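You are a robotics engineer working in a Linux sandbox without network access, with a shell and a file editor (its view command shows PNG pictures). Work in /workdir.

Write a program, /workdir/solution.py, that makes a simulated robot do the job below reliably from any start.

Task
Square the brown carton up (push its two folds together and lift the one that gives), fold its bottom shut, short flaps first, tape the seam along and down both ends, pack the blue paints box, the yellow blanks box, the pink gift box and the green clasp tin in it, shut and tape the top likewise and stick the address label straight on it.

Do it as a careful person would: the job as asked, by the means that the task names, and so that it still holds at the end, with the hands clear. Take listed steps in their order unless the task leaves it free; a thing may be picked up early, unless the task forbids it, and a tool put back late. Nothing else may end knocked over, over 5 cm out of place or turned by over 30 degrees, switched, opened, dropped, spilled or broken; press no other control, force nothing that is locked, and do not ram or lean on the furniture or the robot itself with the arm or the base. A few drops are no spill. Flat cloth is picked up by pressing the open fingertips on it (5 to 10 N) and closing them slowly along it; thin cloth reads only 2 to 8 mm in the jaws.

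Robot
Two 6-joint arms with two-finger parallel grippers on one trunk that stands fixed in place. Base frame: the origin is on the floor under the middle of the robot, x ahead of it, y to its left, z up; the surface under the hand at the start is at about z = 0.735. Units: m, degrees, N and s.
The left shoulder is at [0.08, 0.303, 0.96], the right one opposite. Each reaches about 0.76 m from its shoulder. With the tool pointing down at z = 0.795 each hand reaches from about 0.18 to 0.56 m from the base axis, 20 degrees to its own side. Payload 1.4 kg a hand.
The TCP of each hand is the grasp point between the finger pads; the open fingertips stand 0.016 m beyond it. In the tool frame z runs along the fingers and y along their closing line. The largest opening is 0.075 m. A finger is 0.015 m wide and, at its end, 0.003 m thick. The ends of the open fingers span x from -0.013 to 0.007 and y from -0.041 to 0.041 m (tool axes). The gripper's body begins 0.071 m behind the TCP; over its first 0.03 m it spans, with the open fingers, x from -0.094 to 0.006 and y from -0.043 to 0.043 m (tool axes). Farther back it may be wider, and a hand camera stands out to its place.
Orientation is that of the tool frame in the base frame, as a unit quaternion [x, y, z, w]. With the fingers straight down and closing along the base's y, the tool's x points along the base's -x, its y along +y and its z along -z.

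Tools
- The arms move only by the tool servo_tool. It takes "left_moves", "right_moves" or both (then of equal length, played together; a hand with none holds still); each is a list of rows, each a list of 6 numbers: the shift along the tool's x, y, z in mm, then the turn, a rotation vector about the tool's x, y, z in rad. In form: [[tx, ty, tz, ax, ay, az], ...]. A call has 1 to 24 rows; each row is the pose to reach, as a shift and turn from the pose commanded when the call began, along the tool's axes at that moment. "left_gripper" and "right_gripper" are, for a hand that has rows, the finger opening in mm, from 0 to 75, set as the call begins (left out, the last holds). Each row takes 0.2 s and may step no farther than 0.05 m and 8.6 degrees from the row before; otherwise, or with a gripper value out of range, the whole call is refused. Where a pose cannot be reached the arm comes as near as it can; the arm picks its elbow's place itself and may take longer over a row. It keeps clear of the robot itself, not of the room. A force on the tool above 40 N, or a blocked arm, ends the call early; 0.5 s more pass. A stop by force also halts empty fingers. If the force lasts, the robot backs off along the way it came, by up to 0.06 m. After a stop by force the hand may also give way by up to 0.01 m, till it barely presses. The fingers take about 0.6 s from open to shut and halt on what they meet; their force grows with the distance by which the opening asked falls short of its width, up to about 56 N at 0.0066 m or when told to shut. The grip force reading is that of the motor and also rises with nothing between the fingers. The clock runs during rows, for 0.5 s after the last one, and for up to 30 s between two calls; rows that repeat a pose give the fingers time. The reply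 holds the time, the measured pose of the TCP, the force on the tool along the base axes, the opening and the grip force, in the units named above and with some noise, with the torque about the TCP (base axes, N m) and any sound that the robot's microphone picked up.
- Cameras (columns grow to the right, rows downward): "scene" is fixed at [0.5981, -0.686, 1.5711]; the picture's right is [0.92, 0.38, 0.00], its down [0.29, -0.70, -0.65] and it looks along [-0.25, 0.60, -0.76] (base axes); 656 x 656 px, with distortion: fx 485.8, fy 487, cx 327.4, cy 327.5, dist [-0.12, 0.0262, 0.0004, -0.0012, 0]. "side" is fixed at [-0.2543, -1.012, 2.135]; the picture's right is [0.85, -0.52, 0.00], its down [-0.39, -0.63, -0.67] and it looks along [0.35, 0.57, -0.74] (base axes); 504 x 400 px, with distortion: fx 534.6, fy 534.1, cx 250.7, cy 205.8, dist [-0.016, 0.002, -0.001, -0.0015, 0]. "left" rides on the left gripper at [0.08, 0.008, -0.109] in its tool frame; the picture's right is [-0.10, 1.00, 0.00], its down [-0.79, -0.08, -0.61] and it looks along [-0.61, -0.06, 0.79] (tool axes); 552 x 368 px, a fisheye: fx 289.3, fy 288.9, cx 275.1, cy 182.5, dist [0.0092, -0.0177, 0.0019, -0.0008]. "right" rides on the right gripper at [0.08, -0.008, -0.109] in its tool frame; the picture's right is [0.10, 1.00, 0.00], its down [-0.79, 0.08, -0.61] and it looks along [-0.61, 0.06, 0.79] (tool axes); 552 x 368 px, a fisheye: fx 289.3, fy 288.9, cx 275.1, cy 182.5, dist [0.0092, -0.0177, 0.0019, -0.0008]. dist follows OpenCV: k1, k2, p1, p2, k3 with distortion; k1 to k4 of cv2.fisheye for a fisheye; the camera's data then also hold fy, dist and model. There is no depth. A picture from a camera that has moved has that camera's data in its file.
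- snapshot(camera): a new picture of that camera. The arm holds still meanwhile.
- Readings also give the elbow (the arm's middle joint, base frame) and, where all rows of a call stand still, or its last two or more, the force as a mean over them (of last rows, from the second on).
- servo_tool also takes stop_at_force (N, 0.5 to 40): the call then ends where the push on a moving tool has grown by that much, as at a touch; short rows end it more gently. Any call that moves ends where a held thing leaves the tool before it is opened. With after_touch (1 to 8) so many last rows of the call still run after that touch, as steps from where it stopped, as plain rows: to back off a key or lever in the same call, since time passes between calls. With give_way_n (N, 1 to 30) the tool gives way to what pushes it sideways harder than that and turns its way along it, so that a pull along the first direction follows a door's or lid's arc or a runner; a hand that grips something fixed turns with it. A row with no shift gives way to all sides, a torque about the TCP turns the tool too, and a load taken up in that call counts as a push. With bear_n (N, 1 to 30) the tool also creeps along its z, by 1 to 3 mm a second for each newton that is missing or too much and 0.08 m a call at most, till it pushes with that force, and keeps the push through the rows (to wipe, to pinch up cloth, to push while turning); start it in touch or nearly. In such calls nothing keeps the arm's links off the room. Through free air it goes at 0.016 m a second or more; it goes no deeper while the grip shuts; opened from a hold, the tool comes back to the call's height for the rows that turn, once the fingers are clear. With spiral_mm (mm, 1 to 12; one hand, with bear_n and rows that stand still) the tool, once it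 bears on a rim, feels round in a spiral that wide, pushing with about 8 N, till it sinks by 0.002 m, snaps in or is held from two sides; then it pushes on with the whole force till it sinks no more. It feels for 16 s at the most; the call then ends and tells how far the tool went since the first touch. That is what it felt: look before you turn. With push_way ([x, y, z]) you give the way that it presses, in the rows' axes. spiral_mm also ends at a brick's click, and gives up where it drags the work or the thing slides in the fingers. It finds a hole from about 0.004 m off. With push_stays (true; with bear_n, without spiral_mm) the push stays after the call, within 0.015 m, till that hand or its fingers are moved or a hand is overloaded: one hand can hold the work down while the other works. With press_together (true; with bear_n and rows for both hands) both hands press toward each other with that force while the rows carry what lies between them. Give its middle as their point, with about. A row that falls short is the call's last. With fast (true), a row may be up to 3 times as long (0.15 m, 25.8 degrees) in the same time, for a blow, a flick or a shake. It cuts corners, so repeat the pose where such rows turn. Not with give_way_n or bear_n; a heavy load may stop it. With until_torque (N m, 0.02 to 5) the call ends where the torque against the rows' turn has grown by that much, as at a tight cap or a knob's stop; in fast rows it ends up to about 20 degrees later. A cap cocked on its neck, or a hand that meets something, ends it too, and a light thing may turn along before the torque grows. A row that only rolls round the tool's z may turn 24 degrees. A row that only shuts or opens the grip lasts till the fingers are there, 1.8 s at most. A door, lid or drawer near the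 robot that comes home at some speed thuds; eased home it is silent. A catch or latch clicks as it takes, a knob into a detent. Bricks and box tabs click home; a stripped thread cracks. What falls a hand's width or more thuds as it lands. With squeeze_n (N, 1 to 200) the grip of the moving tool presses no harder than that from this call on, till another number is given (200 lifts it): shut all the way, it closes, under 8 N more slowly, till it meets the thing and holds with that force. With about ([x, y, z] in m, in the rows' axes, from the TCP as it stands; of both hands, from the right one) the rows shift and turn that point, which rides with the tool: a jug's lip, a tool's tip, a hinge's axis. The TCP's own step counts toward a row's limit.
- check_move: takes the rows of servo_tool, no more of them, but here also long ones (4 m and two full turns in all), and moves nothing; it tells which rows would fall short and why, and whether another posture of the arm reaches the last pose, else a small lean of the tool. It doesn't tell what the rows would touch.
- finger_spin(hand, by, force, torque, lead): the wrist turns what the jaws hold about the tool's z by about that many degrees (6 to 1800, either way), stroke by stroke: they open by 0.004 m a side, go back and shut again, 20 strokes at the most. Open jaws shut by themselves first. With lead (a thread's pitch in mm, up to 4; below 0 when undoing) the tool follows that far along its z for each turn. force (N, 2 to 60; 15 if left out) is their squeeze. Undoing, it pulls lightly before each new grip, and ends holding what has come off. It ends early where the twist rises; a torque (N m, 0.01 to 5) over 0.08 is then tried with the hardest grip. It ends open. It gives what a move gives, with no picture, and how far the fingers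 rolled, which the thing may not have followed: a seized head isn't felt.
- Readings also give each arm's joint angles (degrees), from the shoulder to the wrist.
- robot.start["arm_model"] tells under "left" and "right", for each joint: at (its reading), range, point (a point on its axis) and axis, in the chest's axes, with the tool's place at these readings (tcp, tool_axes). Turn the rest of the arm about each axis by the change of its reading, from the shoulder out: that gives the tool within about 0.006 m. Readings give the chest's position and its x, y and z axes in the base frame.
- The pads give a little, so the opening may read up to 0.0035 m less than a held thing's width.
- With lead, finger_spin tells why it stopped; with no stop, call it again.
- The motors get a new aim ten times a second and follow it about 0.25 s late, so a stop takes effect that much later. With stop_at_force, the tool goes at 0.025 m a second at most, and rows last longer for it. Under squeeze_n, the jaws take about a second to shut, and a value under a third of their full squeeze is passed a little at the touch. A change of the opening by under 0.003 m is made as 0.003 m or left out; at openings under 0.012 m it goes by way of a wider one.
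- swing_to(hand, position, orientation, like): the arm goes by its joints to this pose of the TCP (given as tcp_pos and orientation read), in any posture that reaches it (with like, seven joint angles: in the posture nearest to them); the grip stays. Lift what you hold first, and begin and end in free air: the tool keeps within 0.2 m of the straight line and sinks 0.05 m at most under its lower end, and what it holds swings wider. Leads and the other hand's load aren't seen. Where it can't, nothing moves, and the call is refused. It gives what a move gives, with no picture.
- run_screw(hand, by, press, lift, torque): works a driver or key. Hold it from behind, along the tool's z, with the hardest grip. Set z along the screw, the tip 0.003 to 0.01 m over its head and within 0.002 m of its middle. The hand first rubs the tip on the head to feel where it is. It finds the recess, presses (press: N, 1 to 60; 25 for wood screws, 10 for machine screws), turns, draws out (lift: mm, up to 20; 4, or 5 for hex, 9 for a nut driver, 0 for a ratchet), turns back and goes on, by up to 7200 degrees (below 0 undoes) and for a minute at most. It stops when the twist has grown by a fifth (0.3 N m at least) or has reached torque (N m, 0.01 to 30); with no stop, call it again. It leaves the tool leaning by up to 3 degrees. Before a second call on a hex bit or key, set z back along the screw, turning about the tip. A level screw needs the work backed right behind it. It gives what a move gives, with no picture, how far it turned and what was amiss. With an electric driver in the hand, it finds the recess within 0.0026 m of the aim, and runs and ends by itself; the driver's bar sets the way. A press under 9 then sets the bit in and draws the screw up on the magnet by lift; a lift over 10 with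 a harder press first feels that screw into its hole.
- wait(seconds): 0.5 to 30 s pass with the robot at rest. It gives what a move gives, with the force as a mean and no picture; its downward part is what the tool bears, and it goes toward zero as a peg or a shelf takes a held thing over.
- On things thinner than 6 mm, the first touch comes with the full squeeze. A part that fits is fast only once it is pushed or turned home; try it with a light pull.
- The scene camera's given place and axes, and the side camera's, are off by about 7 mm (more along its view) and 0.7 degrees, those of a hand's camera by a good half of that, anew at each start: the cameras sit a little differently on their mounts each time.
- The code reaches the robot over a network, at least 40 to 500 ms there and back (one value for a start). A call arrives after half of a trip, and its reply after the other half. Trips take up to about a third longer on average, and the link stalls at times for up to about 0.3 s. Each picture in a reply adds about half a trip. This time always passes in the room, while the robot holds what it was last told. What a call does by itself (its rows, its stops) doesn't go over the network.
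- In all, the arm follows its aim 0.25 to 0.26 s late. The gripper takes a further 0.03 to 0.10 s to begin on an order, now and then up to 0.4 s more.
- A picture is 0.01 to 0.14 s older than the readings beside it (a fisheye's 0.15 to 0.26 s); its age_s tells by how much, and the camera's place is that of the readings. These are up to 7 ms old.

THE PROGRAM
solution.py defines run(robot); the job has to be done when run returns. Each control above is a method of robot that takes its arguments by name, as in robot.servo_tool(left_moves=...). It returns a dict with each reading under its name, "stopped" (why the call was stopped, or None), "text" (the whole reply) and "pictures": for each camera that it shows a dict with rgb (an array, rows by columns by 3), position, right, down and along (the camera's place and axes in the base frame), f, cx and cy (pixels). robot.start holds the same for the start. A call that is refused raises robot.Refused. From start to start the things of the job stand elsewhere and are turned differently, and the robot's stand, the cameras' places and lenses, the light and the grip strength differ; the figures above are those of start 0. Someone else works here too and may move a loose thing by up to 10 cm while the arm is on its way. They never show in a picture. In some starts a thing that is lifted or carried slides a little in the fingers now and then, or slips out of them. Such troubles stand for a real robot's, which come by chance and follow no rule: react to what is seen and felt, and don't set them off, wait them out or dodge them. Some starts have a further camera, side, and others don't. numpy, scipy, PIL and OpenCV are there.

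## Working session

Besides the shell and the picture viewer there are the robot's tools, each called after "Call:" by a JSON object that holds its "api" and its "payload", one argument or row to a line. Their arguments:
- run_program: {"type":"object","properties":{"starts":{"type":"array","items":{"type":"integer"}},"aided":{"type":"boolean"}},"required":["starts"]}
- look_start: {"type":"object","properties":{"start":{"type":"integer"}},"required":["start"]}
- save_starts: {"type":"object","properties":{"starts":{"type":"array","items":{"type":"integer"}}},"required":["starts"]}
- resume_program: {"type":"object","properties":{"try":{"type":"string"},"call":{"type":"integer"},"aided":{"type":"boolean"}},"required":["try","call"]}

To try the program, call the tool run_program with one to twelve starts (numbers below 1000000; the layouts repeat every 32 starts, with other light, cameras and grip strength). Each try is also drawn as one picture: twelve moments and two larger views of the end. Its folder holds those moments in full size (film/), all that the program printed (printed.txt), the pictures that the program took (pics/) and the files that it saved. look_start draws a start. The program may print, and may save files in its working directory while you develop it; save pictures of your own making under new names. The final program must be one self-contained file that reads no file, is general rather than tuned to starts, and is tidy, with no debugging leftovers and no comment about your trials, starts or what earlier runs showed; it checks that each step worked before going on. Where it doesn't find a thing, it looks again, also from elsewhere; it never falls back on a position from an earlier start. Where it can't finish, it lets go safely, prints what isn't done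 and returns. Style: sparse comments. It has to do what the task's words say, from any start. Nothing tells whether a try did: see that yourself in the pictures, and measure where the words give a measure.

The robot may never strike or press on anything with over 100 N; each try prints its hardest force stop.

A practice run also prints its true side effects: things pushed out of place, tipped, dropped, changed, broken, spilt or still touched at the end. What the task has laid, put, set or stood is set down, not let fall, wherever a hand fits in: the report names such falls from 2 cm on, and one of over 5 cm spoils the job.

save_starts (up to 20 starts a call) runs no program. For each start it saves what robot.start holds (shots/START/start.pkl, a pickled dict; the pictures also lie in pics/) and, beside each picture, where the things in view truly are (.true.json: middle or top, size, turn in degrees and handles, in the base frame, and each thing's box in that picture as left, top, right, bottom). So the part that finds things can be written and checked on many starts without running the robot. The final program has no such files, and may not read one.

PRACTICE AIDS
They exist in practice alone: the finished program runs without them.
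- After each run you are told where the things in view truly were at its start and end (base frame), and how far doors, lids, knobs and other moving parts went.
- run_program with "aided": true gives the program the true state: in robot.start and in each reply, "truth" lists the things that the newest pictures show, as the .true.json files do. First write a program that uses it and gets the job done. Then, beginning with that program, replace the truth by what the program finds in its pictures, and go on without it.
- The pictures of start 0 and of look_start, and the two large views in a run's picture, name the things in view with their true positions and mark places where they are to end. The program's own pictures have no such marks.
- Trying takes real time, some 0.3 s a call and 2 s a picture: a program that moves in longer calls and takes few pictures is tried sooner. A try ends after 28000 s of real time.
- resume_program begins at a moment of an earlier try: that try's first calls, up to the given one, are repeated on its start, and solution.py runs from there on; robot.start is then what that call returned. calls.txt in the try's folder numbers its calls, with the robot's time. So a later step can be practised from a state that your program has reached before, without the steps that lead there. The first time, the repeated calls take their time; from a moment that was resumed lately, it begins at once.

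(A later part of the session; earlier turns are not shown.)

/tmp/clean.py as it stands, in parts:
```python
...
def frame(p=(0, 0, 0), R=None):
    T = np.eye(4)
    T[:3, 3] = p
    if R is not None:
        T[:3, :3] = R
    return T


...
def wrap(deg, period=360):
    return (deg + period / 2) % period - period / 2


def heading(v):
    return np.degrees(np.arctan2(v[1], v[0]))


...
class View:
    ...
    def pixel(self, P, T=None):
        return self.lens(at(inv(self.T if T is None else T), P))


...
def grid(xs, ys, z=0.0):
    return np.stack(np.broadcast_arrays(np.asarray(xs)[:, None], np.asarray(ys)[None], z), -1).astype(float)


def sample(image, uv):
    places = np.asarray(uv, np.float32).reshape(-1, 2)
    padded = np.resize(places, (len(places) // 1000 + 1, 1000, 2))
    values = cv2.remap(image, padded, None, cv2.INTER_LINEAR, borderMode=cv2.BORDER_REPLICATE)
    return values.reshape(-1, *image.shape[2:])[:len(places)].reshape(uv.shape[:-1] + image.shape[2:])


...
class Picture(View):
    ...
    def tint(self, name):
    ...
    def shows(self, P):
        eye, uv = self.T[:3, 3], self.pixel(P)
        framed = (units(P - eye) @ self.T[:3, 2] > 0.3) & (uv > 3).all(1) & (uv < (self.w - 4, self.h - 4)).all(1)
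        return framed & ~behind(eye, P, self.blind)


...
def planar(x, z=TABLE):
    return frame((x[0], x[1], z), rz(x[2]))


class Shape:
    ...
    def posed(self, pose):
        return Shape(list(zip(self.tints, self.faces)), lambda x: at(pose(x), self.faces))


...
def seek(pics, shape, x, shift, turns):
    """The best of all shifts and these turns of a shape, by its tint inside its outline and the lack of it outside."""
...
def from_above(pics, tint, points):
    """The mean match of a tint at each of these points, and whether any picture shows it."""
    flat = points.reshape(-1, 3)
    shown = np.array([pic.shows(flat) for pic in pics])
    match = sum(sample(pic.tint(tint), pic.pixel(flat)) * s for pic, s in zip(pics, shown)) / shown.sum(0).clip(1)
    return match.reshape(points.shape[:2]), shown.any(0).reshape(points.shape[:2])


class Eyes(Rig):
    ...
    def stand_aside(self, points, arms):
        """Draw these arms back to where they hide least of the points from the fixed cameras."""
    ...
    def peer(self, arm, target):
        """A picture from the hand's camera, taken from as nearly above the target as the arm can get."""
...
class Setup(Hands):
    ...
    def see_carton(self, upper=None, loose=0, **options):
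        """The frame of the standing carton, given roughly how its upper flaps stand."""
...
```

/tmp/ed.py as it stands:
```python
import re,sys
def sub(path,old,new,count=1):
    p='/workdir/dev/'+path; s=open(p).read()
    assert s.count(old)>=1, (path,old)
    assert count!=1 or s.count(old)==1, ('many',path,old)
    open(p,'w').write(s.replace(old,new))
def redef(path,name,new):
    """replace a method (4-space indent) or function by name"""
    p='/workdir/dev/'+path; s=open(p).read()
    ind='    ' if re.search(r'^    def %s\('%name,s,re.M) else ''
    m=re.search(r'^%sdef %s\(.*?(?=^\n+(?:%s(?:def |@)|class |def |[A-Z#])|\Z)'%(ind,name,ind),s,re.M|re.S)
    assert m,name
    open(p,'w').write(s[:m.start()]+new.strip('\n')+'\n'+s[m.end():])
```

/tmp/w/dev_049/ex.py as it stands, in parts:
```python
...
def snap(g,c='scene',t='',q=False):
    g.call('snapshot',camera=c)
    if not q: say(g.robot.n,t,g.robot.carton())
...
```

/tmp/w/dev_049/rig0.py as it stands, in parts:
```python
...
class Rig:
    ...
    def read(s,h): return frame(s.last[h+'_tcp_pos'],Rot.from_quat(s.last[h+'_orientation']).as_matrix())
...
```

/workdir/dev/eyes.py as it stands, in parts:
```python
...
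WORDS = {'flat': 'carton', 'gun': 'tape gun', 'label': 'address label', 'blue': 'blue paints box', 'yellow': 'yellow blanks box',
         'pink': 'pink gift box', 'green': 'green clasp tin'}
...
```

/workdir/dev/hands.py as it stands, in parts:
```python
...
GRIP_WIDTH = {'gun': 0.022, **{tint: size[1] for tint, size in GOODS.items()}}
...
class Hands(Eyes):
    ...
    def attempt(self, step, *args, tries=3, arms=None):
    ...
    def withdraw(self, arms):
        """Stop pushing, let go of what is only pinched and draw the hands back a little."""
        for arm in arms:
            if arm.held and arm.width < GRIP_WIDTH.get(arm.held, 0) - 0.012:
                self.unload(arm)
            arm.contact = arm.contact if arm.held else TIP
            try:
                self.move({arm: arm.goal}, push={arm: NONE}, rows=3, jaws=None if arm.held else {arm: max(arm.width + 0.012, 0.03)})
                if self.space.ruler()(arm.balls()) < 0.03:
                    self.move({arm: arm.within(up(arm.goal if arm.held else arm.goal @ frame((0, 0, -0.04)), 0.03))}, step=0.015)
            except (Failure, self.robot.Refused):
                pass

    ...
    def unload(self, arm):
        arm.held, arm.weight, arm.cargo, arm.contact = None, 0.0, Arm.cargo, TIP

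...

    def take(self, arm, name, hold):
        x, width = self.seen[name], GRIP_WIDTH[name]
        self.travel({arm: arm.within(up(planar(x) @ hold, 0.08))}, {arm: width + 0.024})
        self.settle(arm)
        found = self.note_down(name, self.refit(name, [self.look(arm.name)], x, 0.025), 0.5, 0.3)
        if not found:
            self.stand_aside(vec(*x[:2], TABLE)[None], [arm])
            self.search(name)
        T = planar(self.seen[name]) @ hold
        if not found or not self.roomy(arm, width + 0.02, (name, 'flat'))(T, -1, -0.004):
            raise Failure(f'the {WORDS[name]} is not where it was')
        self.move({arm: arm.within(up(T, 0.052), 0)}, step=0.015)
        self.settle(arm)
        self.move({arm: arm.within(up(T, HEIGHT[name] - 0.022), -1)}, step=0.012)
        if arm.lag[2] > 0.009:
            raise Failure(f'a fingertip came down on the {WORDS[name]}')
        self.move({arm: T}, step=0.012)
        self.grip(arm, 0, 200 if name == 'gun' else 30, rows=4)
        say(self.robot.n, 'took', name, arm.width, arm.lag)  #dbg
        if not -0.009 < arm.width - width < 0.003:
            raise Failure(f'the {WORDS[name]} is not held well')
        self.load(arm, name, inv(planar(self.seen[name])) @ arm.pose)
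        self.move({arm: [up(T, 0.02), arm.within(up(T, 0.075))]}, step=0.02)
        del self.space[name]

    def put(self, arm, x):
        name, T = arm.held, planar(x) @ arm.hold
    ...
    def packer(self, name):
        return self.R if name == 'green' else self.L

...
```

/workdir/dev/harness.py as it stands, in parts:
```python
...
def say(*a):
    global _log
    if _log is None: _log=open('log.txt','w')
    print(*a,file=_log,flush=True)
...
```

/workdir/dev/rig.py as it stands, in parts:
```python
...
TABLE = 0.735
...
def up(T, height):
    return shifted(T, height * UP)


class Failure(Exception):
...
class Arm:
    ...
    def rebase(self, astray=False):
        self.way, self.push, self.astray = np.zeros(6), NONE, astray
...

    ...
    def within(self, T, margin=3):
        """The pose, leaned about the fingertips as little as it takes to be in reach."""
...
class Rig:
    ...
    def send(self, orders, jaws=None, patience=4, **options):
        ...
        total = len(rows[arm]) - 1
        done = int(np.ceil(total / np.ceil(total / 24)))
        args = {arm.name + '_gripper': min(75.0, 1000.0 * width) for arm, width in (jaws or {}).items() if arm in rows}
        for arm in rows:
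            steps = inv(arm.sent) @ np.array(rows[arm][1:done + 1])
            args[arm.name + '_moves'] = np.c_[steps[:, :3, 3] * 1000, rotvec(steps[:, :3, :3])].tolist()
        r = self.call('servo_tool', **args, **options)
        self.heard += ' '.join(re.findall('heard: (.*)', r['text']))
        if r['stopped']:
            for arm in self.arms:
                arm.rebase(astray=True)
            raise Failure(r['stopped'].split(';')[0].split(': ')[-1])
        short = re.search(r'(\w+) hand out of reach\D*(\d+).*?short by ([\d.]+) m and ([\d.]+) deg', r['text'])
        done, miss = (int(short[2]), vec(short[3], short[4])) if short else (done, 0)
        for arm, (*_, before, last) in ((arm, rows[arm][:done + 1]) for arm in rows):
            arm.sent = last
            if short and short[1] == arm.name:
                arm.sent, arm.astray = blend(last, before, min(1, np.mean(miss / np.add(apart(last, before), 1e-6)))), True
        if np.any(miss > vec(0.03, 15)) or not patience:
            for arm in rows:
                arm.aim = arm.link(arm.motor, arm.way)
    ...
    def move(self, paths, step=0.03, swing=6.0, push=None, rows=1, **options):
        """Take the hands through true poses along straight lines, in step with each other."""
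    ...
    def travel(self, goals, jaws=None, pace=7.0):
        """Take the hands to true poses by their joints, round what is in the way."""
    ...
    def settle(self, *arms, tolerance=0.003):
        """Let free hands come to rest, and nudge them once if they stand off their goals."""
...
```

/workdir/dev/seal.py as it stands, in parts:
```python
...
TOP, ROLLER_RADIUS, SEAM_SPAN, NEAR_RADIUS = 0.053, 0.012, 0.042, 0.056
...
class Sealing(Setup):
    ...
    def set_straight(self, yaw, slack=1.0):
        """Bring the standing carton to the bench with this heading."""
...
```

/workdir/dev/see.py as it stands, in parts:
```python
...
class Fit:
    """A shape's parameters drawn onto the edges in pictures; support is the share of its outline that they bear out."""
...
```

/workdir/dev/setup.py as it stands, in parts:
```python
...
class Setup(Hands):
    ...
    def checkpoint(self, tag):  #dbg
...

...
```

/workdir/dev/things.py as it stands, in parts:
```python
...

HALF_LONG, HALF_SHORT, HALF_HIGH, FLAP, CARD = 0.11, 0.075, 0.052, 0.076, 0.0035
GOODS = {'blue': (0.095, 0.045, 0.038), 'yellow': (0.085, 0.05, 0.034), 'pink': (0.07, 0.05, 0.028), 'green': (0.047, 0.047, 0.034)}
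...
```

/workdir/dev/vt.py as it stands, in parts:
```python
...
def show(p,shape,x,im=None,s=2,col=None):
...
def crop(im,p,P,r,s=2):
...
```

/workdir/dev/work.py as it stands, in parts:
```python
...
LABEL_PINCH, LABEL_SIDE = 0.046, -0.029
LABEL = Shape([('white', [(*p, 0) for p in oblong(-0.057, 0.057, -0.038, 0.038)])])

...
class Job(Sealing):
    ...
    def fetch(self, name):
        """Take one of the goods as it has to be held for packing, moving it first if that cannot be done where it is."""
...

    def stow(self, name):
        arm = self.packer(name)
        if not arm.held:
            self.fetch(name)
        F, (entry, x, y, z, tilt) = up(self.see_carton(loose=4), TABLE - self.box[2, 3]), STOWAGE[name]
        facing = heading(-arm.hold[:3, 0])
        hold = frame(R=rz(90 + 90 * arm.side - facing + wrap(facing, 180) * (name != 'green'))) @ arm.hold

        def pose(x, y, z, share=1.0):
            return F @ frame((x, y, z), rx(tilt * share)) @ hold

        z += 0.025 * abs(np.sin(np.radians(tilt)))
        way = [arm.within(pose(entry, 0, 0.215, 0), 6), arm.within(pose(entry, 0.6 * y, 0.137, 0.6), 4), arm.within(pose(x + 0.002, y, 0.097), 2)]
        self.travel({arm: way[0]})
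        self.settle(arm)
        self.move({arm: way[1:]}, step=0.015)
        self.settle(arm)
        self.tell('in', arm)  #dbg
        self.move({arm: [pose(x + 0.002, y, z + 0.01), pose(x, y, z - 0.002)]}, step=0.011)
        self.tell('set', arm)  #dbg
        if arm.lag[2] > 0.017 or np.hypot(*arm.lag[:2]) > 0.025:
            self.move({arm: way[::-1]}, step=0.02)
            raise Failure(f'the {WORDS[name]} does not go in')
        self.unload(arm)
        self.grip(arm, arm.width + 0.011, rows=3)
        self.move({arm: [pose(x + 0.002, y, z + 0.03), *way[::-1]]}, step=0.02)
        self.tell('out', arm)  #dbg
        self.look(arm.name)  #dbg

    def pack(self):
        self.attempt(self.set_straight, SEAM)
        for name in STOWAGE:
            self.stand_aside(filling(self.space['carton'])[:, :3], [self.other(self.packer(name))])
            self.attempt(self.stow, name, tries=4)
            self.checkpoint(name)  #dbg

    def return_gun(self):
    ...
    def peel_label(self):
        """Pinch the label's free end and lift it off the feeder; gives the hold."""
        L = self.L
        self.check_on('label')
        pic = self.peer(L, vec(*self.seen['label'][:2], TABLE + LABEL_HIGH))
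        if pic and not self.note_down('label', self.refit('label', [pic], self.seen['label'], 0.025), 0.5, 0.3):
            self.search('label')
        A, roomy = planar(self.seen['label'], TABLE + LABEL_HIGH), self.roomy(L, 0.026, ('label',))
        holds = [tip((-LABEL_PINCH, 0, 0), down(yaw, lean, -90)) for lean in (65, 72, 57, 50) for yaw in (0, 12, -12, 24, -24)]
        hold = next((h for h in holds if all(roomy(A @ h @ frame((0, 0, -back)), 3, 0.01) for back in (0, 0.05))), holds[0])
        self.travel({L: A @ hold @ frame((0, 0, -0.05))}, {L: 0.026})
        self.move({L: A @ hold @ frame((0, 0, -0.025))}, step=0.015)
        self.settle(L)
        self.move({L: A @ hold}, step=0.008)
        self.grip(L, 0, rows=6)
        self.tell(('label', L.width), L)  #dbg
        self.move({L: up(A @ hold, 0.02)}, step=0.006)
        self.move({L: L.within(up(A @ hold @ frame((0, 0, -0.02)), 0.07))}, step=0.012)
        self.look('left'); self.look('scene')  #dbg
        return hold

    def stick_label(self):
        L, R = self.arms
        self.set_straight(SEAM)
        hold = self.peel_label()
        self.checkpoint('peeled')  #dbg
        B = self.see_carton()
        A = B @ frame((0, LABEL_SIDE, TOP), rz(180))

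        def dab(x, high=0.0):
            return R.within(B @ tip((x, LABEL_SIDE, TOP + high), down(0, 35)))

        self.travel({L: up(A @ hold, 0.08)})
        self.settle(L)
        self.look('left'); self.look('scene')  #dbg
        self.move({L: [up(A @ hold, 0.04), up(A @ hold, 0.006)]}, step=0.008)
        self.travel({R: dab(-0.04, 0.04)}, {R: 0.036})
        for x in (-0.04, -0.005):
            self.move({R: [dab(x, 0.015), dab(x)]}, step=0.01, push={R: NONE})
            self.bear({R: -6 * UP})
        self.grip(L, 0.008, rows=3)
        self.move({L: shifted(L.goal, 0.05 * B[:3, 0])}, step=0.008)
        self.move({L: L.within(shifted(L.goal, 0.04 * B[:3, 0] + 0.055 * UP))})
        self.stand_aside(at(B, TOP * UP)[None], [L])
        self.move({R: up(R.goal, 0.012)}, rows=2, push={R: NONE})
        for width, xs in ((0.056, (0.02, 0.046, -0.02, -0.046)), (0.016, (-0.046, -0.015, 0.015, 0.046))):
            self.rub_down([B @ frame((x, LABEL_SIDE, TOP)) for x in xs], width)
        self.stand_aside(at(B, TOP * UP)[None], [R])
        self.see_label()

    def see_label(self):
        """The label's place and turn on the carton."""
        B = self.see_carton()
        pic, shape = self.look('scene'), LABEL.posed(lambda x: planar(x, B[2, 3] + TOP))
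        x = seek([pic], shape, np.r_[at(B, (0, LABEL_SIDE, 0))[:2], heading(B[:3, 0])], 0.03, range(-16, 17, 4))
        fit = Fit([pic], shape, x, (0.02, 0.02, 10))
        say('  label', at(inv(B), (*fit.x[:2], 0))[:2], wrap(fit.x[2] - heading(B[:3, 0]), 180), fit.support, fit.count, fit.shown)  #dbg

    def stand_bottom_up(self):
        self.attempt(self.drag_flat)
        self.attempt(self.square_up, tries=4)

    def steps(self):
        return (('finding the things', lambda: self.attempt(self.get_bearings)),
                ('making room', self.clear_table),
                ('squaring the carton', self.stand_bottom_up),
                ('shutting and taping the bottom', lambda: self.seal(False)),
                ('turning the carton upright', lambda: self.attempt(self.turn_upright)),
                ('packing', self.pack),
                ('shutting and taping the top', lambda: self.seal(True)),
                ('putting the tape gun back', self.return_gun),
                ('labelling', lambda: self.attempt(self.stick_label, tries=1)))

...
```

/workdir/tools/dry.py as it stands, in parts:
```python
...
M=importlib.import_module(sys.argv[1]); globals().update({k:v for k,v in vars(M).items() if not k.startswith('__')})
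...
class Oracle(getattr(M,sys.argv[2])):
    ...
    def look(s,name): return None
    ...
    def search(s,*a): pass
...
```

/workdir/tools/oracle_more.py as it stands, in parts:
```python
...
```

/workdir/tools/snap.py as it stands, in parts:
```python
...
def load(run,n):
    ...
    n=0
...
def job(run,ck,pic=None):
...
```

View /tmp/m.png

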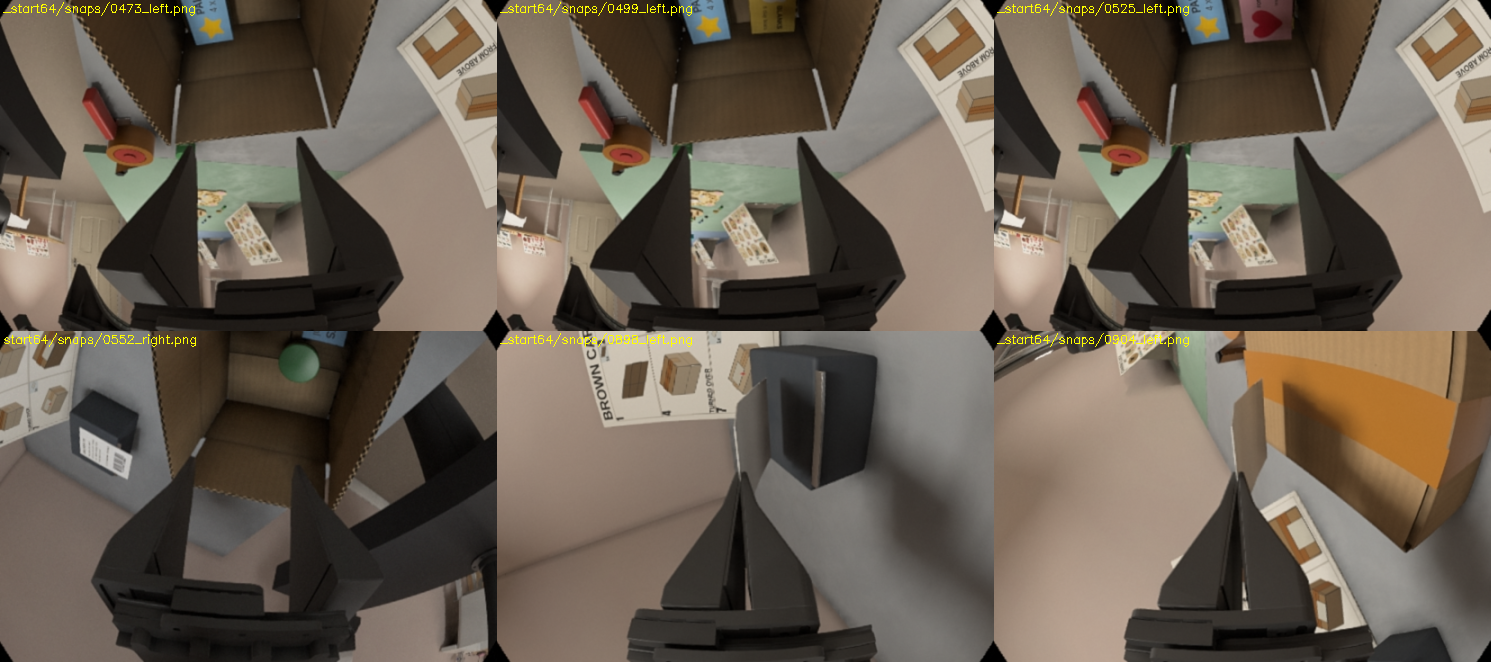

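```bash
cd /workdir; cat > /tmp/t.py <<'EOF'
exec(open('/workdir/tools/snap.py').read())
for run,ck,ns in (('065_start64',447,(473,499,525,552)),('065_start76',440,(465,488))):
  g=job(run,ck)
  for n in ns:
    pic=load(run,n); P=at(g.box,grid(np.linspace(-0.105,0.105,43),np.linspace(-0.07,0.07,29),0).reshape(-1,3))
    print(run,n,{k:round(float((sample(pic.tint(k),pic.pixel(P))*pic.shows(P)).sum()*.25),1) for k in GOODS})
run='065_start64'; g=job(run,882); ims=[]
for n in (884,899,900,905,945):
    pic=load(run,n); P=at(planar(g.seen['label'],TABLE+LABEL_HIGH),grid(np.linspace(-.045,.045,7),np.linspace(-.028,.028,5)).reshape(-1,3))
    print(n,pic.shows(P).mean(),sample(pic.tint('white'),pic.pixel(P)).mean())
    B=g.box; shape=LABEL.posed(lambda x: planar(x, B[2, 3] + TOP+.08))
    x = seek([pic], shape, np.r_[at(B, (0, LABEL_SIDE, 0))[:2], heading(B[:3, 0])], 0.03, range(-16, 17, 4)); fit = Fit([pic], shape, x, (0.02, 0.02, 10))
    print('  label', at(inv(B), (*fit.x[:2], 0))[:2], wrap(fit.x[2] - heading(B[:3, 0]), 180), fit.support, fit.count, fit.shown)
    ims.append(crop(show(pic,shape,fit.x),pic,at(B,(0.05,-.05,.1)),90))
cv2.imwrite('/tmp/m.png',np.hstack(ims[1:]))
EOF
python3 /tmp/t.py 2>&1 | cut -c1-200 | head -30
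```

```text
065_start64 473 {'blue': 19.5, 'yellow': 4.3, 'pink': 0.0, 'green': 0.0}
065_start64 499 {'blue': 16.7, 'yellow': 22.0, 'pink': 0.0, 'green': 0.0}
065_start64 525 {'blue': 15.8, 'yellow': 3.9, 'pink': 13.0, 'green': 0.0}
065_start64 552 {'blue': 4.0, 'yellow': 0.8, 'pink': 0.0, 'green': 12.4}
065_start76 465 {'blue': 24.4, 'yellow': 0.0, 'pink': 0.0, 'green': 0.0}
065_start76 488 {'blue': 26.1, 'yellow': 10.0, 'pink': 0.0, 'green': 0.0}
884 1.0 0.9366114
  label [ 0.031 -0.013] -8.0 0.0 0 0.9787234042553191
899 1.0 0.3330542
  label [ 0.034 -0.015] -12.0 0.0 0 0.9787234042553191
900 1.0 0.3315656
  label [ 0.031 -0.013] -8.0 0.0 0 0.9787234042553191
905 1.0 0.06223879
  label [-0.017 -0.035] 5.399605463263256 0.7804878048780488 32 0.8367346938775511
945 1.0 0.05121073
  label [-0.045 -0.04 ] 0.12063216275966226 0.46 23 0.9803921568627451
```

View /tmp/m.png

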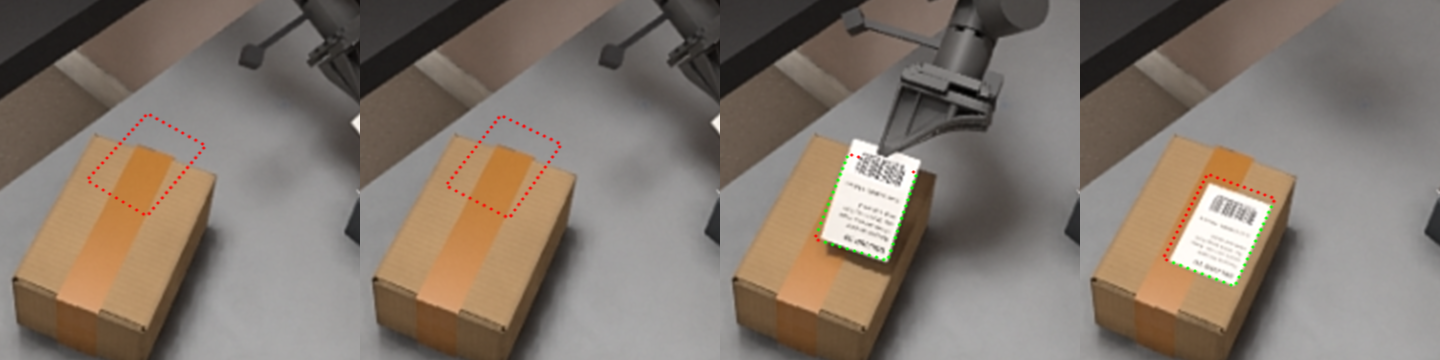

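```bash
cd /workdir; cat > /tmp/e.py <<'EOF'
exec(open('/workdir/tools/ed.py').read())
sub('hands.py','''            if arm.held and arm.width < GRIP_WIDTH.get(arm.held, 0) - 0.012:
                self.unload(arm)
''','''            if arm.held and arm.width < GRIP_WIDTH[arm.held] - 0.012:
                self.unload(arm)
''')
sub('hands.py','''    def take(self, arm, name, hold):
        x, width''','''    def find_again(self, name):
        """Look for a thing that has slipped from the fingers."""
        if name not in self.space and all(arm.held != name for arm in self.arms):
            self.stand_aside(vec(*self.seen[name][:2], TABLE)[None], [arm for arm in self.arms if not arm.held])
            self.search(name)

    def take(self, arm, name, hold):
        self.find_again(name)
        x, width''')
sub('hands.py','''        self.move({arm: [up(T, 0.02), arm.within(up(T, 0.075))]}, step=0.02)
        del self.space[name]
''','''        del self.space[name]
        self.move({arm: [up(T, 0.02), arm.within(up(T, 0.075))]}, step=0.02)
''')
sub('hands.py','''        arm = self.packer(name)
        hold, spot = (arm.hold''','''        arm = self.packer(name)
        self.find_again(name)
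        hold, spot = (arm.hold''')
sub('rig.py','''        if r['stopped']:
            for arm in self.arms:
                arm.rebase(astray=True)
''','''        if r['stopped']:
            say('STOP', r['stopped'])  #dbg
            for arm in self.arms:
                arm.rebase(astray=True)
''')
sub('work.py','''    def stow(self, name):
        arm = self.packer(name)
        if not arm.held:
            self.fetch(name)
''','''    def lies_inside(self, name):
        """Whether the packing hand's camera shows one of the goods in the carton, from where it is or from above."""
        arm = self.packer(name)
        points = at(self.box, grid(np.arange(-0.105, 0.106, 0.005), np.arange(-0.07, 0.071, 0.005)))
        for again in (False, True):
            pic = self.peer(arm, self.box[:3, 3]) if again else self.look(arm.name)
            if pic:
                match, blue = (from_above([pic], tint, points)[0].astype(np.float32) for tint in (name, 'blue'))
                if name == 'yellow':
                    match *= 1 - cv2.dilate(blue, np.ones((5, 5)))
                say('  inside', name, match.sum())  #dbg
                if match.sum() > 16:
                    return True
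        return False

    def stow(self, name):
        arm = self.packer(name)
        if not arm.held:
            if name not in self.space and self.lies_inside(name):
                return
            self.find_again(name)
            self.fetch(name)
''')
sub('work.py','''        self.look(arm.name)  #dbg
''','''        if not self.lies_inside(name):
            raise Failure(f'the {WORDS[name]} is not in the carton')
''')
sub('work.py','''        self.move({L: L.within(up(A @ hold @ frame((0, 0, -0.02)), 0.07))}, step=0.012)
        self.look('left'); self.look('scene')  #dbg
        return hold
''','''        self.move({L: L.within(up(A @ hold @ frame((0, 0, -0.02)), 0.07))}, step=0.012)
        self.travel({L: up(self.box @ ON_CARTON @ hold, 0.08)})
        white, shown = from_above([self.look('scene')], 'white', at(A, grid(np.linspace(-0.045, 0.045, 7), np.linspace(-0.028, 0.028, 5))))
        say('  feeder', white.mean(), shown.mean())  #dbg
        if white.sum() > 0.6 * max(shown.sum(), 8):
            raise Failure('the label is still on the feeder')
        return hold
''')
sub('work.py','''        self.set_straight(SEAM)
        hold = self.peel_label()
        self.checkpoint('peeled')  #dbg
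        B = self.see_carton()
        A = B @ frame((0, LABEL_SIDE, TOP), rz(180))
''','''        self.attempt(self.set_straight, SEAM)
        hold = self.attempt(self.peel_label)
        self.checkpoint('peeled')  #dbg
        B = self.box
        A = B @ ON_CARTON
''')
sub('work.py','''        self.travel({L: up(A @ hold, 0.08)})
        self.settle(L)
        self.look('left'); self.look('scene')  #dbg
''','''        self.settle(L)
''')
sub('work.py','''LABEL = Shape''','''ON_CARTON = frame((0, LABEL_SIDE, TOP), rz(180))
LABEL = Shape''')
redef('work.py','see_label','''
    def see_label(self):
        """Make sure that the label lies on the carton, and straight."""
        B = self.see_carton()
        pic, shape = self.look('scene'), LABEL.posed(lambda x: planar(x, B[2, 3] + TOP))
        x = seek([pic], shape, np.r_[(B @ ON_CARTON)[:2, 3], heading(B[:3, 0])], 0.03, range(-16, 17, 4))
        fit = Fit([pic], shape, x, (0.02, 0.02, 10))
        say('  label', at(inv(B), (*fit.x[:2], 0))[:2], wrap(fit.x[2] - heading(B[:3, 0]), 180), fit.support, fit.count, fit.shown)  #dbg
        if fit.support < 0.5 or abs(wrap(fit.x[2] - heading(B[:3, 0]), 180)) > 8:
            raise Failure('the label is not straight on the carton')
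''')
sub('work.py',"('labelling', lambda: self.attempt(self.stick_label, tries=1)))","('labelling', self.stick_label))")
sub('things.py','HALF_LONG, HALF_SHORT, HALF_HIGH, FLAP, CARD = 0.11, 0.075, 0.052, 0.076, 0.0035','HALF_LONG, HALF_SHORT, FLAP, CARD = 0.11, 0.075, 0.076, 0.0035')
EOF
python3 /tmp/e.py; cat >> tools/oracle_more.py <<'EOF'
Oracle.lies_inside=lambda s,n:True
M.from_above=lambda *a:(np.zeros(1),np.ones(1))
EOF
python3 tools/dry.py work Job "$(cat /tmp/all.txt)" 3 2>&1 | tail -12; python3 tools/build.py dbg
cat > tools/st.sh <<'EOF'
#!/bin/bash
for d in /workdir/runs/${1}*/; do echo "== $(basename $d)"; grep "^!!\|FAILED\|real time\|^STOP\|  label\|  feeder\|  not \|leant\|^slide" $d/log.txt | cut -c1-${2:-150} | uniq -c | head -${3:-16}; grep "  inside" $d/log.txt | awk '{printf "%s %d ",$2,$3}'; grep -E "^[0-9]+ carton" $d/log.txt | grep -m1 -oE "\[ *-?[0-9]+\. +-?[0-9]+\. +0\. +0\. +0\. +0\.\]" >/dev/null; echo; done
EOF
chmod +x tools/st.sh
```

```text
3 966s/14s raise_fold:r:room=-1 peel_label:l:fixed=-3 
```

Call:
{"api": "run_program", "payload": {
  "starts": [71,76,69,93],
  "aided": true
}}

```text
start 71: the program ran to its end; ended at 528 s after 336 calls; force stops 0; side effects: none; picture: runs/068_start71/film.png
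truly, at the start (base frame, m): brown carton middle [0.48, 0.179, 0.737], turned -78.0 degrees; blue paints box middle [0.351, 0.621, 0.754], turned -109.0 degrees; brown carton inside top [0.437, 0.17, 0.813], turned -78.0 degrees; yellow blanks box middle [0.312, 0.498, 0.752], turned -115.0 degrees; pink gift box middle [0.322, 0.356, 0.749], turned -93.0 degrees; green clasp tin middle [0.366, -0.316, 0.752], turned 95.0 degrees; address label middle [0.586, 0.451, 0.81], turned -67.0 degrees; brown carton back bottom flap middle [0.425, 0.014, 0.746], turned to 0.0 degrees (shut 90.0, open 0.0); brown carton right bottom flap middle [0.437, -0.02, 0.739], turned to -0.0 degrees (shut 90.0, open 0.0); brown carton front bottom flap middle [0.394, 0.16, 0.737], turned to 0.0 degrees (shut 90.0, open 0.0); brown carton left bottom flap middle [0.39, 0.195, 0.743], turned to 0.0 degrees (shut 90.0, open 0.0); brown carton back wall middle [0.512, 0.032, 0.746], turned to 178.0 degrees (shut 90.0, open 0.0); brown carton right wall middle [0.52, -0.002, 0.739], turned to 2.0 degrees (shut 90.0, open 0.0); brown carton left wall middle [0.473, 0.213, 0.743], turned to 2.0 degrees (shut 90.0, open 0.0); red tape gun middle [0.497, -0.167, 0.764], turned 2.0 degrees; label feeder middle [0.61, 0.461, 0.772], turned -67.0 degrees
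truly, at the end (base frame, m): brown carton middle [0.527, 0.034, 0.861], turned 118.0 degrees; blue paints box middle [0.351, 0.621, 0.754], turned -109.0 degrees; brown carton inside top [0.459, -0.002, 0.906], turned 118.0 degrees; yellow blanks box middle [0.312, 0.498, 0.752], turned -115.0 degrees; pink gift box middle [0.322, 0.356, 0.749], turned -93.0 degrees; green clasp tin middle [0.379, -0.28, 0.752], turned 94.0 degrees; address label middle [0.586, 0.451, 0.81], turned -67.0 degrees; brown carton right bottom flap middle [0.422, 0.065, 0.907], turned to 91.6 degrees (shut 90.0, open 0.0); brown carton right top flap middle [0.405, 0.1, 0.777], turned to -0.0 degrees (shut 90.0, open 0.0); brown carton back bottom flap middle [0.415, -0.018, 0.935], turned to 53.3 degrees (shut 90.0, open 0.0); brown carton front bottom flap middle [0.502, 0.021, 0.939], turned to 46.1 degrees (shut 90.0, open 0.0); brown carton back wall middle [0.388, -0.032, 0.861], turned to 92.6 degrees (shut 90.0, open 0.0); brown carton left bottom flap middle [0.493, -0.064, 0.907], turned to 91.3 degrees (shut 90.0, open 0.0); brown carton back top flap middle [0.388, -0.032, 0.773], turned to -0.1 degrees (shut 90.0, open 0.0); label feeder middle [0.61, 0.461, 0.772], turned -67.0 degrees; brown carton front top flap middle [0.526, 0.033, 0.773], turned to 1.4 degrees (shut 90.0, open 0.0)
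truly, parts that move: brown carton back bottom flap turns from 90 (shut) to 0 (open) degrees: 0 at the start, -15.3 to 90.5 on the way, 53.3 at the end; brown carton right bottom flap turns from 90 (shut) to 0 (open) degrees: -0 at the start, -0 to 172 on the way, 91.6 at the end; brown carton front bottom flap turns from 90 (shut) to 0 (open) degrees: 0 at the start, -0.3 to 90.4 on the way, 46.1 at the end; brown carton left bottom flap turns from 90 (shut) to 0 (open) degrees: 0 at the start, 0 to 172 on the way, 91.3 at the end; brown carton back wall turns from 90 (shut) to 0 (open) degrees: 178 at the start, 45 to 178 on the way, 92.6 at the end; brown carton right wall turns from 90 (shut) to 0 (open) degrees: 2 at the start, 2 to 135 on the way, 89.6 at the end; brown carton left wall turns from 90 (shut) to 0 (open) degrees: 2 at the start, 2 to 135 on the way, 87.4 at the end; brown carton left top flap turns from 90 (shut) to 0 (open) degrees: 0 at the start, 0 to 2.6 on the way, 0.9 at the end
Stopped because the carton is not as it should be. Not done: shutting and taping the bottom; turning the carton upright; packing; shutting and taping the top; putting the tape gun back; labelling.

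start 76: the program ran to its end; ended at 1162 s after 765 calls; force stops 0; side effects: none; picture: runs/068_start76/film.png
truly, at the start (base frame, m): blue paints box middle [0.294, 0.519, 0.754], turned 116.0 degrees; brown carton inside top [0.479, 0.126, 0.813], turned -162.0 degrees; yellow blanks box middle [0.398, 0.447, 0.752], turned -150.0 degrees; pink gift box middle [0.239, 0.329, 0.749], turned -172.0 degrees; green clasp tin middle [0.343, -0.373, 0.752], turned 104.0 degrees; address label middle [0.508, 0.384, 0.81], turned -90.0 degrees; red tape gun middle [0.397, -0.252, 0.764], turned 2.0 degrees; brown carton back bottom flap middle [0.323, 0.121, 0.746], turned to 0.0 degrees (shut 90.0, open 0.0); brown carton right bottom flap middle [0.29, 0.106, 0.739], turned to -0.0 degrees (shut 90.0, open 0.0); brown carton front bottom flap middle [0.465, 0.168, 0.737], turned to 0.0 degrees (shut 90.0, open 0.0); brown carton left bottom flap middle [0.499, 0.175, 0.743], turned to 0.0 degrees (shut 90.0, open 0.0); label feeder middle [0.534, 0.384, 0.772], turned -90.0 degrees; brown carton back wall middle [0.351, 0.036, 0.746], turned to 178.0 degrees (shut 90.0, open 0.0); brown carton right wall middle [0.317, 0.025, 0.739], turned to 2.0 degrees (shut 90.0, open 0.0); brown carton left wall middle [0.526, 0.095, 0.743], turned to 2.0 degrees (shut 90.0, open 0.0); brown carton right top flap middle [0.344, -0.055, 0.739], turned to -0.0 degrees (shut 90.0, open 0.0)
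truly, at the end (base frame, m): brown carton middle [0.356, -0.032, 0.787], turned 112.0 degrees; blue paints box middle [0.441, 0.063, 0.761], turned 114.0 degrees; brown carton inside top [0.428, -0.003, 0.743], turned 112.0 degrees; yellow blanks box middle [0.371, 0.041, 0.759], turned -67.0 degrees; green clasp tin middle [0.46, -0.015, 0.758], turned 2.0 degrees; address label middle [0.455, 0.01, 0.84], turned -158.0 degrees; red tape gun middle [0.397, -0.251, 0.764], turned 2.0 degrees; brown carton right top flap middle [0.4, 0.065, 0.834], turned to 89.9 degrees (shut 90.0, open 0.0); brown carton right wall middle [0.385, 0.101, 0.787], turned to 89.8 degrees (shut 90.0, open 0.0); brown carton left top flap middle [0.455, -0.071, 0.833], turned to 91.5 degrees (shut 90.0, open 0.0); brown carton front top flap middle [0.392, -0.018, 0.838], turned to 90.0 degrees (shut 90.0, open 0.0); brown carton left wall middle [0.47, -0.106, 0.787], turned to 89.8 degrees (shut 90.0, open 0.0); label feeder middle [0.534, 0.384, 0.772], turned -90.0 degrees; brown carton back top flap middle [0.463, 0.012, 0.838], turned to 90.2 degrees (shut 90.0, open 0.0); brown carton left bottom flap middle [0.455, -0.071, 0.74], turned to 89.7 degrees (shut 90.0, open 0.0); brown carton back wall middle [0.499, 0.026, 0.787], turned to 90.2 degrees (shut 90.0, open 0.0)
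truly, parts that move: brown carton back bottom flap turns from 90 (shut) to 0 (open) degrees: 0 at the start, -15.5 to 90.5 on the way, 90 at the end; brown carton right bottom flap turns from 90 (shut) to 0 (open) degrees: -0 at the start, -0 to 168.6 on the way, 89.7 at the end; brown carton front bottom flap turns from 90 (shut) to 0 (open) degrees: 0 at the start, -0.5 to 90.5 on the way, 90 at the end; brown carton left bottom flap turns from 90 (shut) to 0 (open) degrees: 0 at the start, 0 to 172 on the way, 89.7 at the end; brown carton back wall turns from 90 (shut) to 0 (open) degrees: 178 at the start, 45 to 178 on the way, 90.2 at the end; brown carton right wall turns from 90 (shut) to 0 (open) degrees: 2 at the start, 2 to 135 on the way, 89.8 at the end; brown carton left wall turns from 90 (shut) to 0 (open) degrees: 2 at the start, 2 to 135 on the way, 89.8 at the end; brown carton right top flap turns from 90 (shut) to 0 (open) degrees: -0 at the start, -0.1 to 112.1 on the way, 89.9 at the end
The carton is packed, sealed and labelled.

start 69: the program ran to its end; ended at 444 s after 244 calls; force stops 1, the hardest at 40 N; side effects: none; picture: runs/068_start69/film.png
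truly, at the start (base frame, m): brown carton middle [0.39, -0.026, 0.737], turned -63.0 degrees; blue paints box middle [0.415, 0.392, 0.754], turned -98.0 degrees; brown carton inside top [0.35, -0.046, 0.813], turned -63.0 degrees; yellow blanks box middle [0.274, 0.345, 0.752], turned -63.0 degrees; pink gift box middle [0.387, 0.171, 0.749], turned 169.0 degrees; green clasp tin middle [0.338, -0.509, 0.752], turned 127.0 degrees; address label middle [0.533, 0.212, 0.81], turned -83.0 degrees; brown carton left bottom flap middle [0.298, -0.033, 0.743], turned to 0.0 degrees (shut 90.0, open 0.0); brown carton front bottom flap middle [0.311, -0.066, 0.737], turned to 0.0 degrees (shut 90.0, open 0.0); label feeder middle [0.559, 0.215, 0.772], turned -83.0 degrees; brown carton left wall middle [0.374, 0.006, 0.743], turned to 2.0 degrees (shut 90.0, open 0.0); brown carton back bottom flap middle [0.38, -0.2, 0.746], turned to 0.0 degrees (shut 90.0, open 0.0); brown carton left top flap middle [0.449, 0.045, 0.743], turned to 0.0 degrees (shut 90.0, open 0.0); brown carton right bottom flap middle [0.399, -0.229, 0.739], turned to -0.0 degrees (shut 90.0, open 0.0); brown carton back wall middle [0.459, -0.159, 0.746], turned to 178.0 degrees (shut 90.0, open 0.0); brown carton front top flap middle [0.469, 0.015, 0.737], turned to 0.0 degrees (shut 90.0, open 0.0)
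truly, at the end (base frame, m): brown carton middle [0.592, -0.703, 0.861], turned 68.0 degrees; blue paints box middle [0.415, 0.392, 0.754], turned -98.0 degrees; brown carton inside top [0.521, -0.675, 0.906], turned 68.0 degrees; yellow blanks box middle [0.274, 0.345, 0.752], turned -63.0 degrees; pink gift box middle [0.535, 0.346, 0.749], turned -174.0 degrees; green clasp tin middle [0.52, -0.567, 0.752], turned 115.0 degrees; address label middle [0.531, 0.215, 0.81], turned -86.0 degrees; brown carton back wall middle [0.458, -0.628, 0.861], turned to 97.7 degrees (shut 90.0, open 0.0); brown carton back top flap middle [0.457, -0.628, 0.773], turned to -1.5 degrees (shut 90.0, open 0.0); brown carton right wall middle [0.566, -0.562, 0.861], turned to 82.3 degrees (shut 90.0, open 0.0); brown carton back bottom flap middle [0.475, -0.635, 0.945], turned to 29.8 degrees (shut 90.0, open 0.0); brown carton right bottom flap middle [0.583, -0.533, 0.927], turned to -60.4 degrees (shut 90.0, open 0.0); red tape gun middle [0.559, -0.403, 0.764], turned 110.0 degrees; brown carton left wall middle [0.483, -0.77, 0.861], turned to 82.3 degrees (shut 90.0, open 0.0); brown carton front top flap middle [0.591, -0.703, 0.773], turned to 1.4 degrees (shut 90.0, open 0.0); brown carton left top flap middle [0.483, -0.77, 0.777], turned to -1.2 degrees (shut 90.0, open 0.0)
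truly, parts that move: brown carton left bottom flap turns from 90 (shut) to 0 (open) degrees: 0 at the start, 0 to 1.4 on the way, 0.9 at the end; brown carton front bottom flap turns from 90 (shut) to 0 (open) degrees: 0 at the start, 0 to 3.6 on the way, -0 at the end; brown carton left wall turns from 90 (shut) to 0 (open) degrees: 2 at the start, 2 to 135 on the way, 82.3 at the end; brown carton back bottom flap turns from 90 (shut) to 0 (open) degrees: 0 at the start, -16.4 to 56.8 on the way, 29.8 at the end; brown carton left top flap turns from 90 (shut) to 0 (open) degrees: 0 at the start, -1.4 to 3.5 on the way, -1.2 at the end; brown carton right bottom flap turns from 90 (shut) to 0 (open) degrees: -0 at the start, -110.8 to -0 on the way, -60.4 at the end; brown carton back wall turns from 90 (shut) to 0 (open) degrees: 178 at the start, 45 to 178 on the way, 97.7 at the end; brown carton front top flap turns from 90 (shut) to 0 (open) degrees: 0 at the start, 0 to 2.6 on the way, 1.4 at the end
Stopped because the carton is not as it should be. Not done: shutting and taping the bottom; turning the carton upright; packing; shutting and taping the top; putting the tape gun back; labelling.
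EXC  in send
    say('STOP', r['stopped'])  #dbg
    ^^^
NameError: name 'say' is not defined

start 93: the program ran to its end; ended at 683 s after 407 calls; force stops 0; side effects: order paints was dropped, not set down; blue paints box was let fall 11 cm into its place; picture: runs/068_start93/film.png
truly, at the start (base frame, m): brown carton middle [0.362, 0.148, 0.737], turned -81.0 degrees; blue paints box middle [0.48, 0.351, 0.754], turned -178.0 degrees; brown carton inside top [0.318, 0.141, 0.813], turned -81.0 degrees; yellow blanks box middle [0.367, 0.346, 0.752], turned 71.0 degrees; pink gift box middle [0.398, 0.466, 0.749], turned -83.0 degrees; green clasp tin middle [0.444, -0.286, 0.752], turned -101.0 degrees; address label middle [0.597, 0.421, 0.81], turned -86.0 degrees; brown carton back bottom flap middle [0.299, -0.014, 0.746], turned to 0.0 degrees (shut 90.0, open 0.0); brown carton right bottom flap middle [0.308, -0.048, 0.739], turned to -0.0 degrees (shut 90.0, open 0.0); brown carton back wall middle [0.387, 0.0, 0.746], turned to 178.0 degrees (shut 90.0, open 0.0); brown carton front bottom flap middle [0.274, 0.134, 0.737], turned to 0.0 degrees (shut 90.0, open 0.0); brown carton right wall middle [0.392, -0.035, 0.739], turned to 2.0 degrees (shut 90.0, open 0.0); brown carton left bottom flap middle [0.273, 0.169, 0.743], turned to 0.0 degrees (shut 90.0, open 0.0); brown carton left wall middle [0.356, 0.183, 0.743], turned to 2.0 degrees (shut 90.0, open 0.0); brown carton back top flap middle [0.474, 0.015, 0.746], turned to 0.0 degrees (shut 90.0, open 0.0); brown carton right top flap middle [0.476, -0.02, 0.739], turned to -0.0 degrees (shut 90.0, open 0.0)
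truly, at the end (base frame, m): brown carton middle [0.522, 0.025, 0.787], turned -67.0 degrees; blue paints box middle [0.528, 0.277, 0.754], turned 166.0 degrees; brown carton inside top [0.452, -0.005, 0.743], turned -67.0 degrees; yellow blanks box middle [0.367, 0.346, 0.752], turned 71.0 degrees; pink gift box middle [0.398, 0.466, 0.749], turned -83.0 degrees; green clasp tin middle [0.408, -0.311, 0.752], turned -100.0 degrees; address label middle [0.597, 0.421, 0.81], turned -86.0 degrees; brown carton left top flap middle [0.408, 0.098, 0.872], turned to 0.7 degrees (shut 90.0, open 0.0); brown carton front top flap middle [0.522, 0.025, 0.876], turned to 0.6 degrees (shut 90.0, open 0.0); brown carton left wall middle [0.408, 0.098, 0.787], turned to 89.9 degrees (shut 90.0, open 0.0); label feeder middle [0.623, 0.423, 0.772], turned -86.0 degrees; brown carton left bottom flap middle [0.423, 0.063, 0.741], turned to 90.7 degrees (shut 90.0, open 0.0); red tape gun middle [0.309, -0.346, 0.764], turned -80.0 degrees; brown carton front bottom flap middle [0.487, 0.01, 0.737], turned to 90.4 degrees (shut 90.0, open 0.0); brown carton back top flap middle [0.381, -0.035, 0.876], turned to 0.5 degrees (shut 90.0, open 0.0); brown carton right top flap middle [0.495, -0.108, 0.872], turned to 0.0 degrees (shut 90.0, open 0.0)
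truly, parts that move: brown carton back bottom flap turns from 90 (shut) to 0 (open) degrees: 0 at the start, -17 to 90.5 on the way, 90.2 at the end; brown carton right bottom flap turns from 90 (shut) to 0 (open) degrees: -0 at the start, -0 to 172 on the way, 90.7 at the end; brown carton back wall turns from 90 (shut) to 0 (open) degrees: 178 at the start, 45 to 178 on the way, 90.1 at the end; brown carton front bottom flap turns from 90 (shut) to 0 (open) degrees: 0 at the start, -1 to 90.4 on the way, 90.4 at the end; brown carton right wall turns from 90 (shut) to 0 (open) degrees: 2 at the start, 2 to 135 on the way, 89.9 at the end; brown carton left bottom flap turns from 90 (shut) to 0 (open) degrees: 0 at the start, 0 to 172 on the way, 90.7 at the end; brown carton left wall turns from 90 (shut) to 0 (open) degrees: 2 at the start, 2 to 135 on the way, 89.9 at the end; brown carton back top flap turns from 90 (shut) to 0 (open) degrees: 0 at the start, -0.2 to 7.4 on the way, 0.5 at the end
EXC  in send
    say('STOP', r['stopped'])  #dbg
    ^^^
NameError: name 'say' is not defined
```

```bash
cd /workdir; tools/st.sh 068
```

```text
== 068_start69
      1   not pink (array([  0.375,   0.163, -12.707]), np.float64(0.45), 18, np.float64(0.98))
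      1 !! square_up () the right hand cannot reach there
      3 !! shut_short (172,) the carton is not as it should be
      1 FAILED shutting and taping the bottom the carton is not as it should be Traceback (most recent call last):
      1   not gun (array([ 0.446, -0.417, 73.211]), np.float64(0.01), 1, np.float64(0.45))
      5   not gun None
      1   not gun (array([  0.489,   0.392, 192.657]), np.float64(0.03), 3, np.float64(0.43))
      3   not gun None
      1   not gun (array([ 0.537, -0.415, 32.949]), np.float64(0.41), 7, np.float64(0.2))
      1   not gun None
      1   not gun (array([ 0.516, -0.382, 63.368]), np.float64(0.77), 46, np.float64(0.32))
      1   not gun None
      1   not gun (array([  0.519,  -0.382, 109.403]), np.float64(0.83), 89, np.float64(0.51))
      1   not gun None
      1   not gun (array([  0.481,  -0.412, -77.618]), np.float64(0.05), 6, np.float64(0.6))
      1   not gun (array([  0.523,  -0.379, 193.185]), np.float64(0.3), 54, np.float64(0.99))

== 068_start71
      1   not blue (array([ 0.348,  0.616, 71.312]), np.float64(0.47), 21, np.float64(0.98))
      1 !! tape_end (0.055,) the near flap does not go down
      2 !! tape_end (0.055,) the far flap does not go down
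      1 !! tape_end (0.055,) the carton is not as it should be
      1 FAILED shutting and taping the bottom the carton is not as it should be Traceback (most recent call last):
      1 real time 565

== 068_start76
      1   [479] servo_tool None ['the right forearm leant on something, up to 4 N']
      1   [480] servo_tool None ['the right forearm leant on something, up to 4 N']
      1   feeder 0.0 0.42857142857142855
      1   label [ 0.002 -0.031] 0.04754779138913534 1.0 54 0.9818181818181818
      1 real time 1423
blue 108 yellow 33 pink 69 green 43 
== 068_start93
      1   not pink (array([  0.388,   0.466, -82.501]), np.float64(0.8), 24, np.float64(0.97))
      1 real time 758
```

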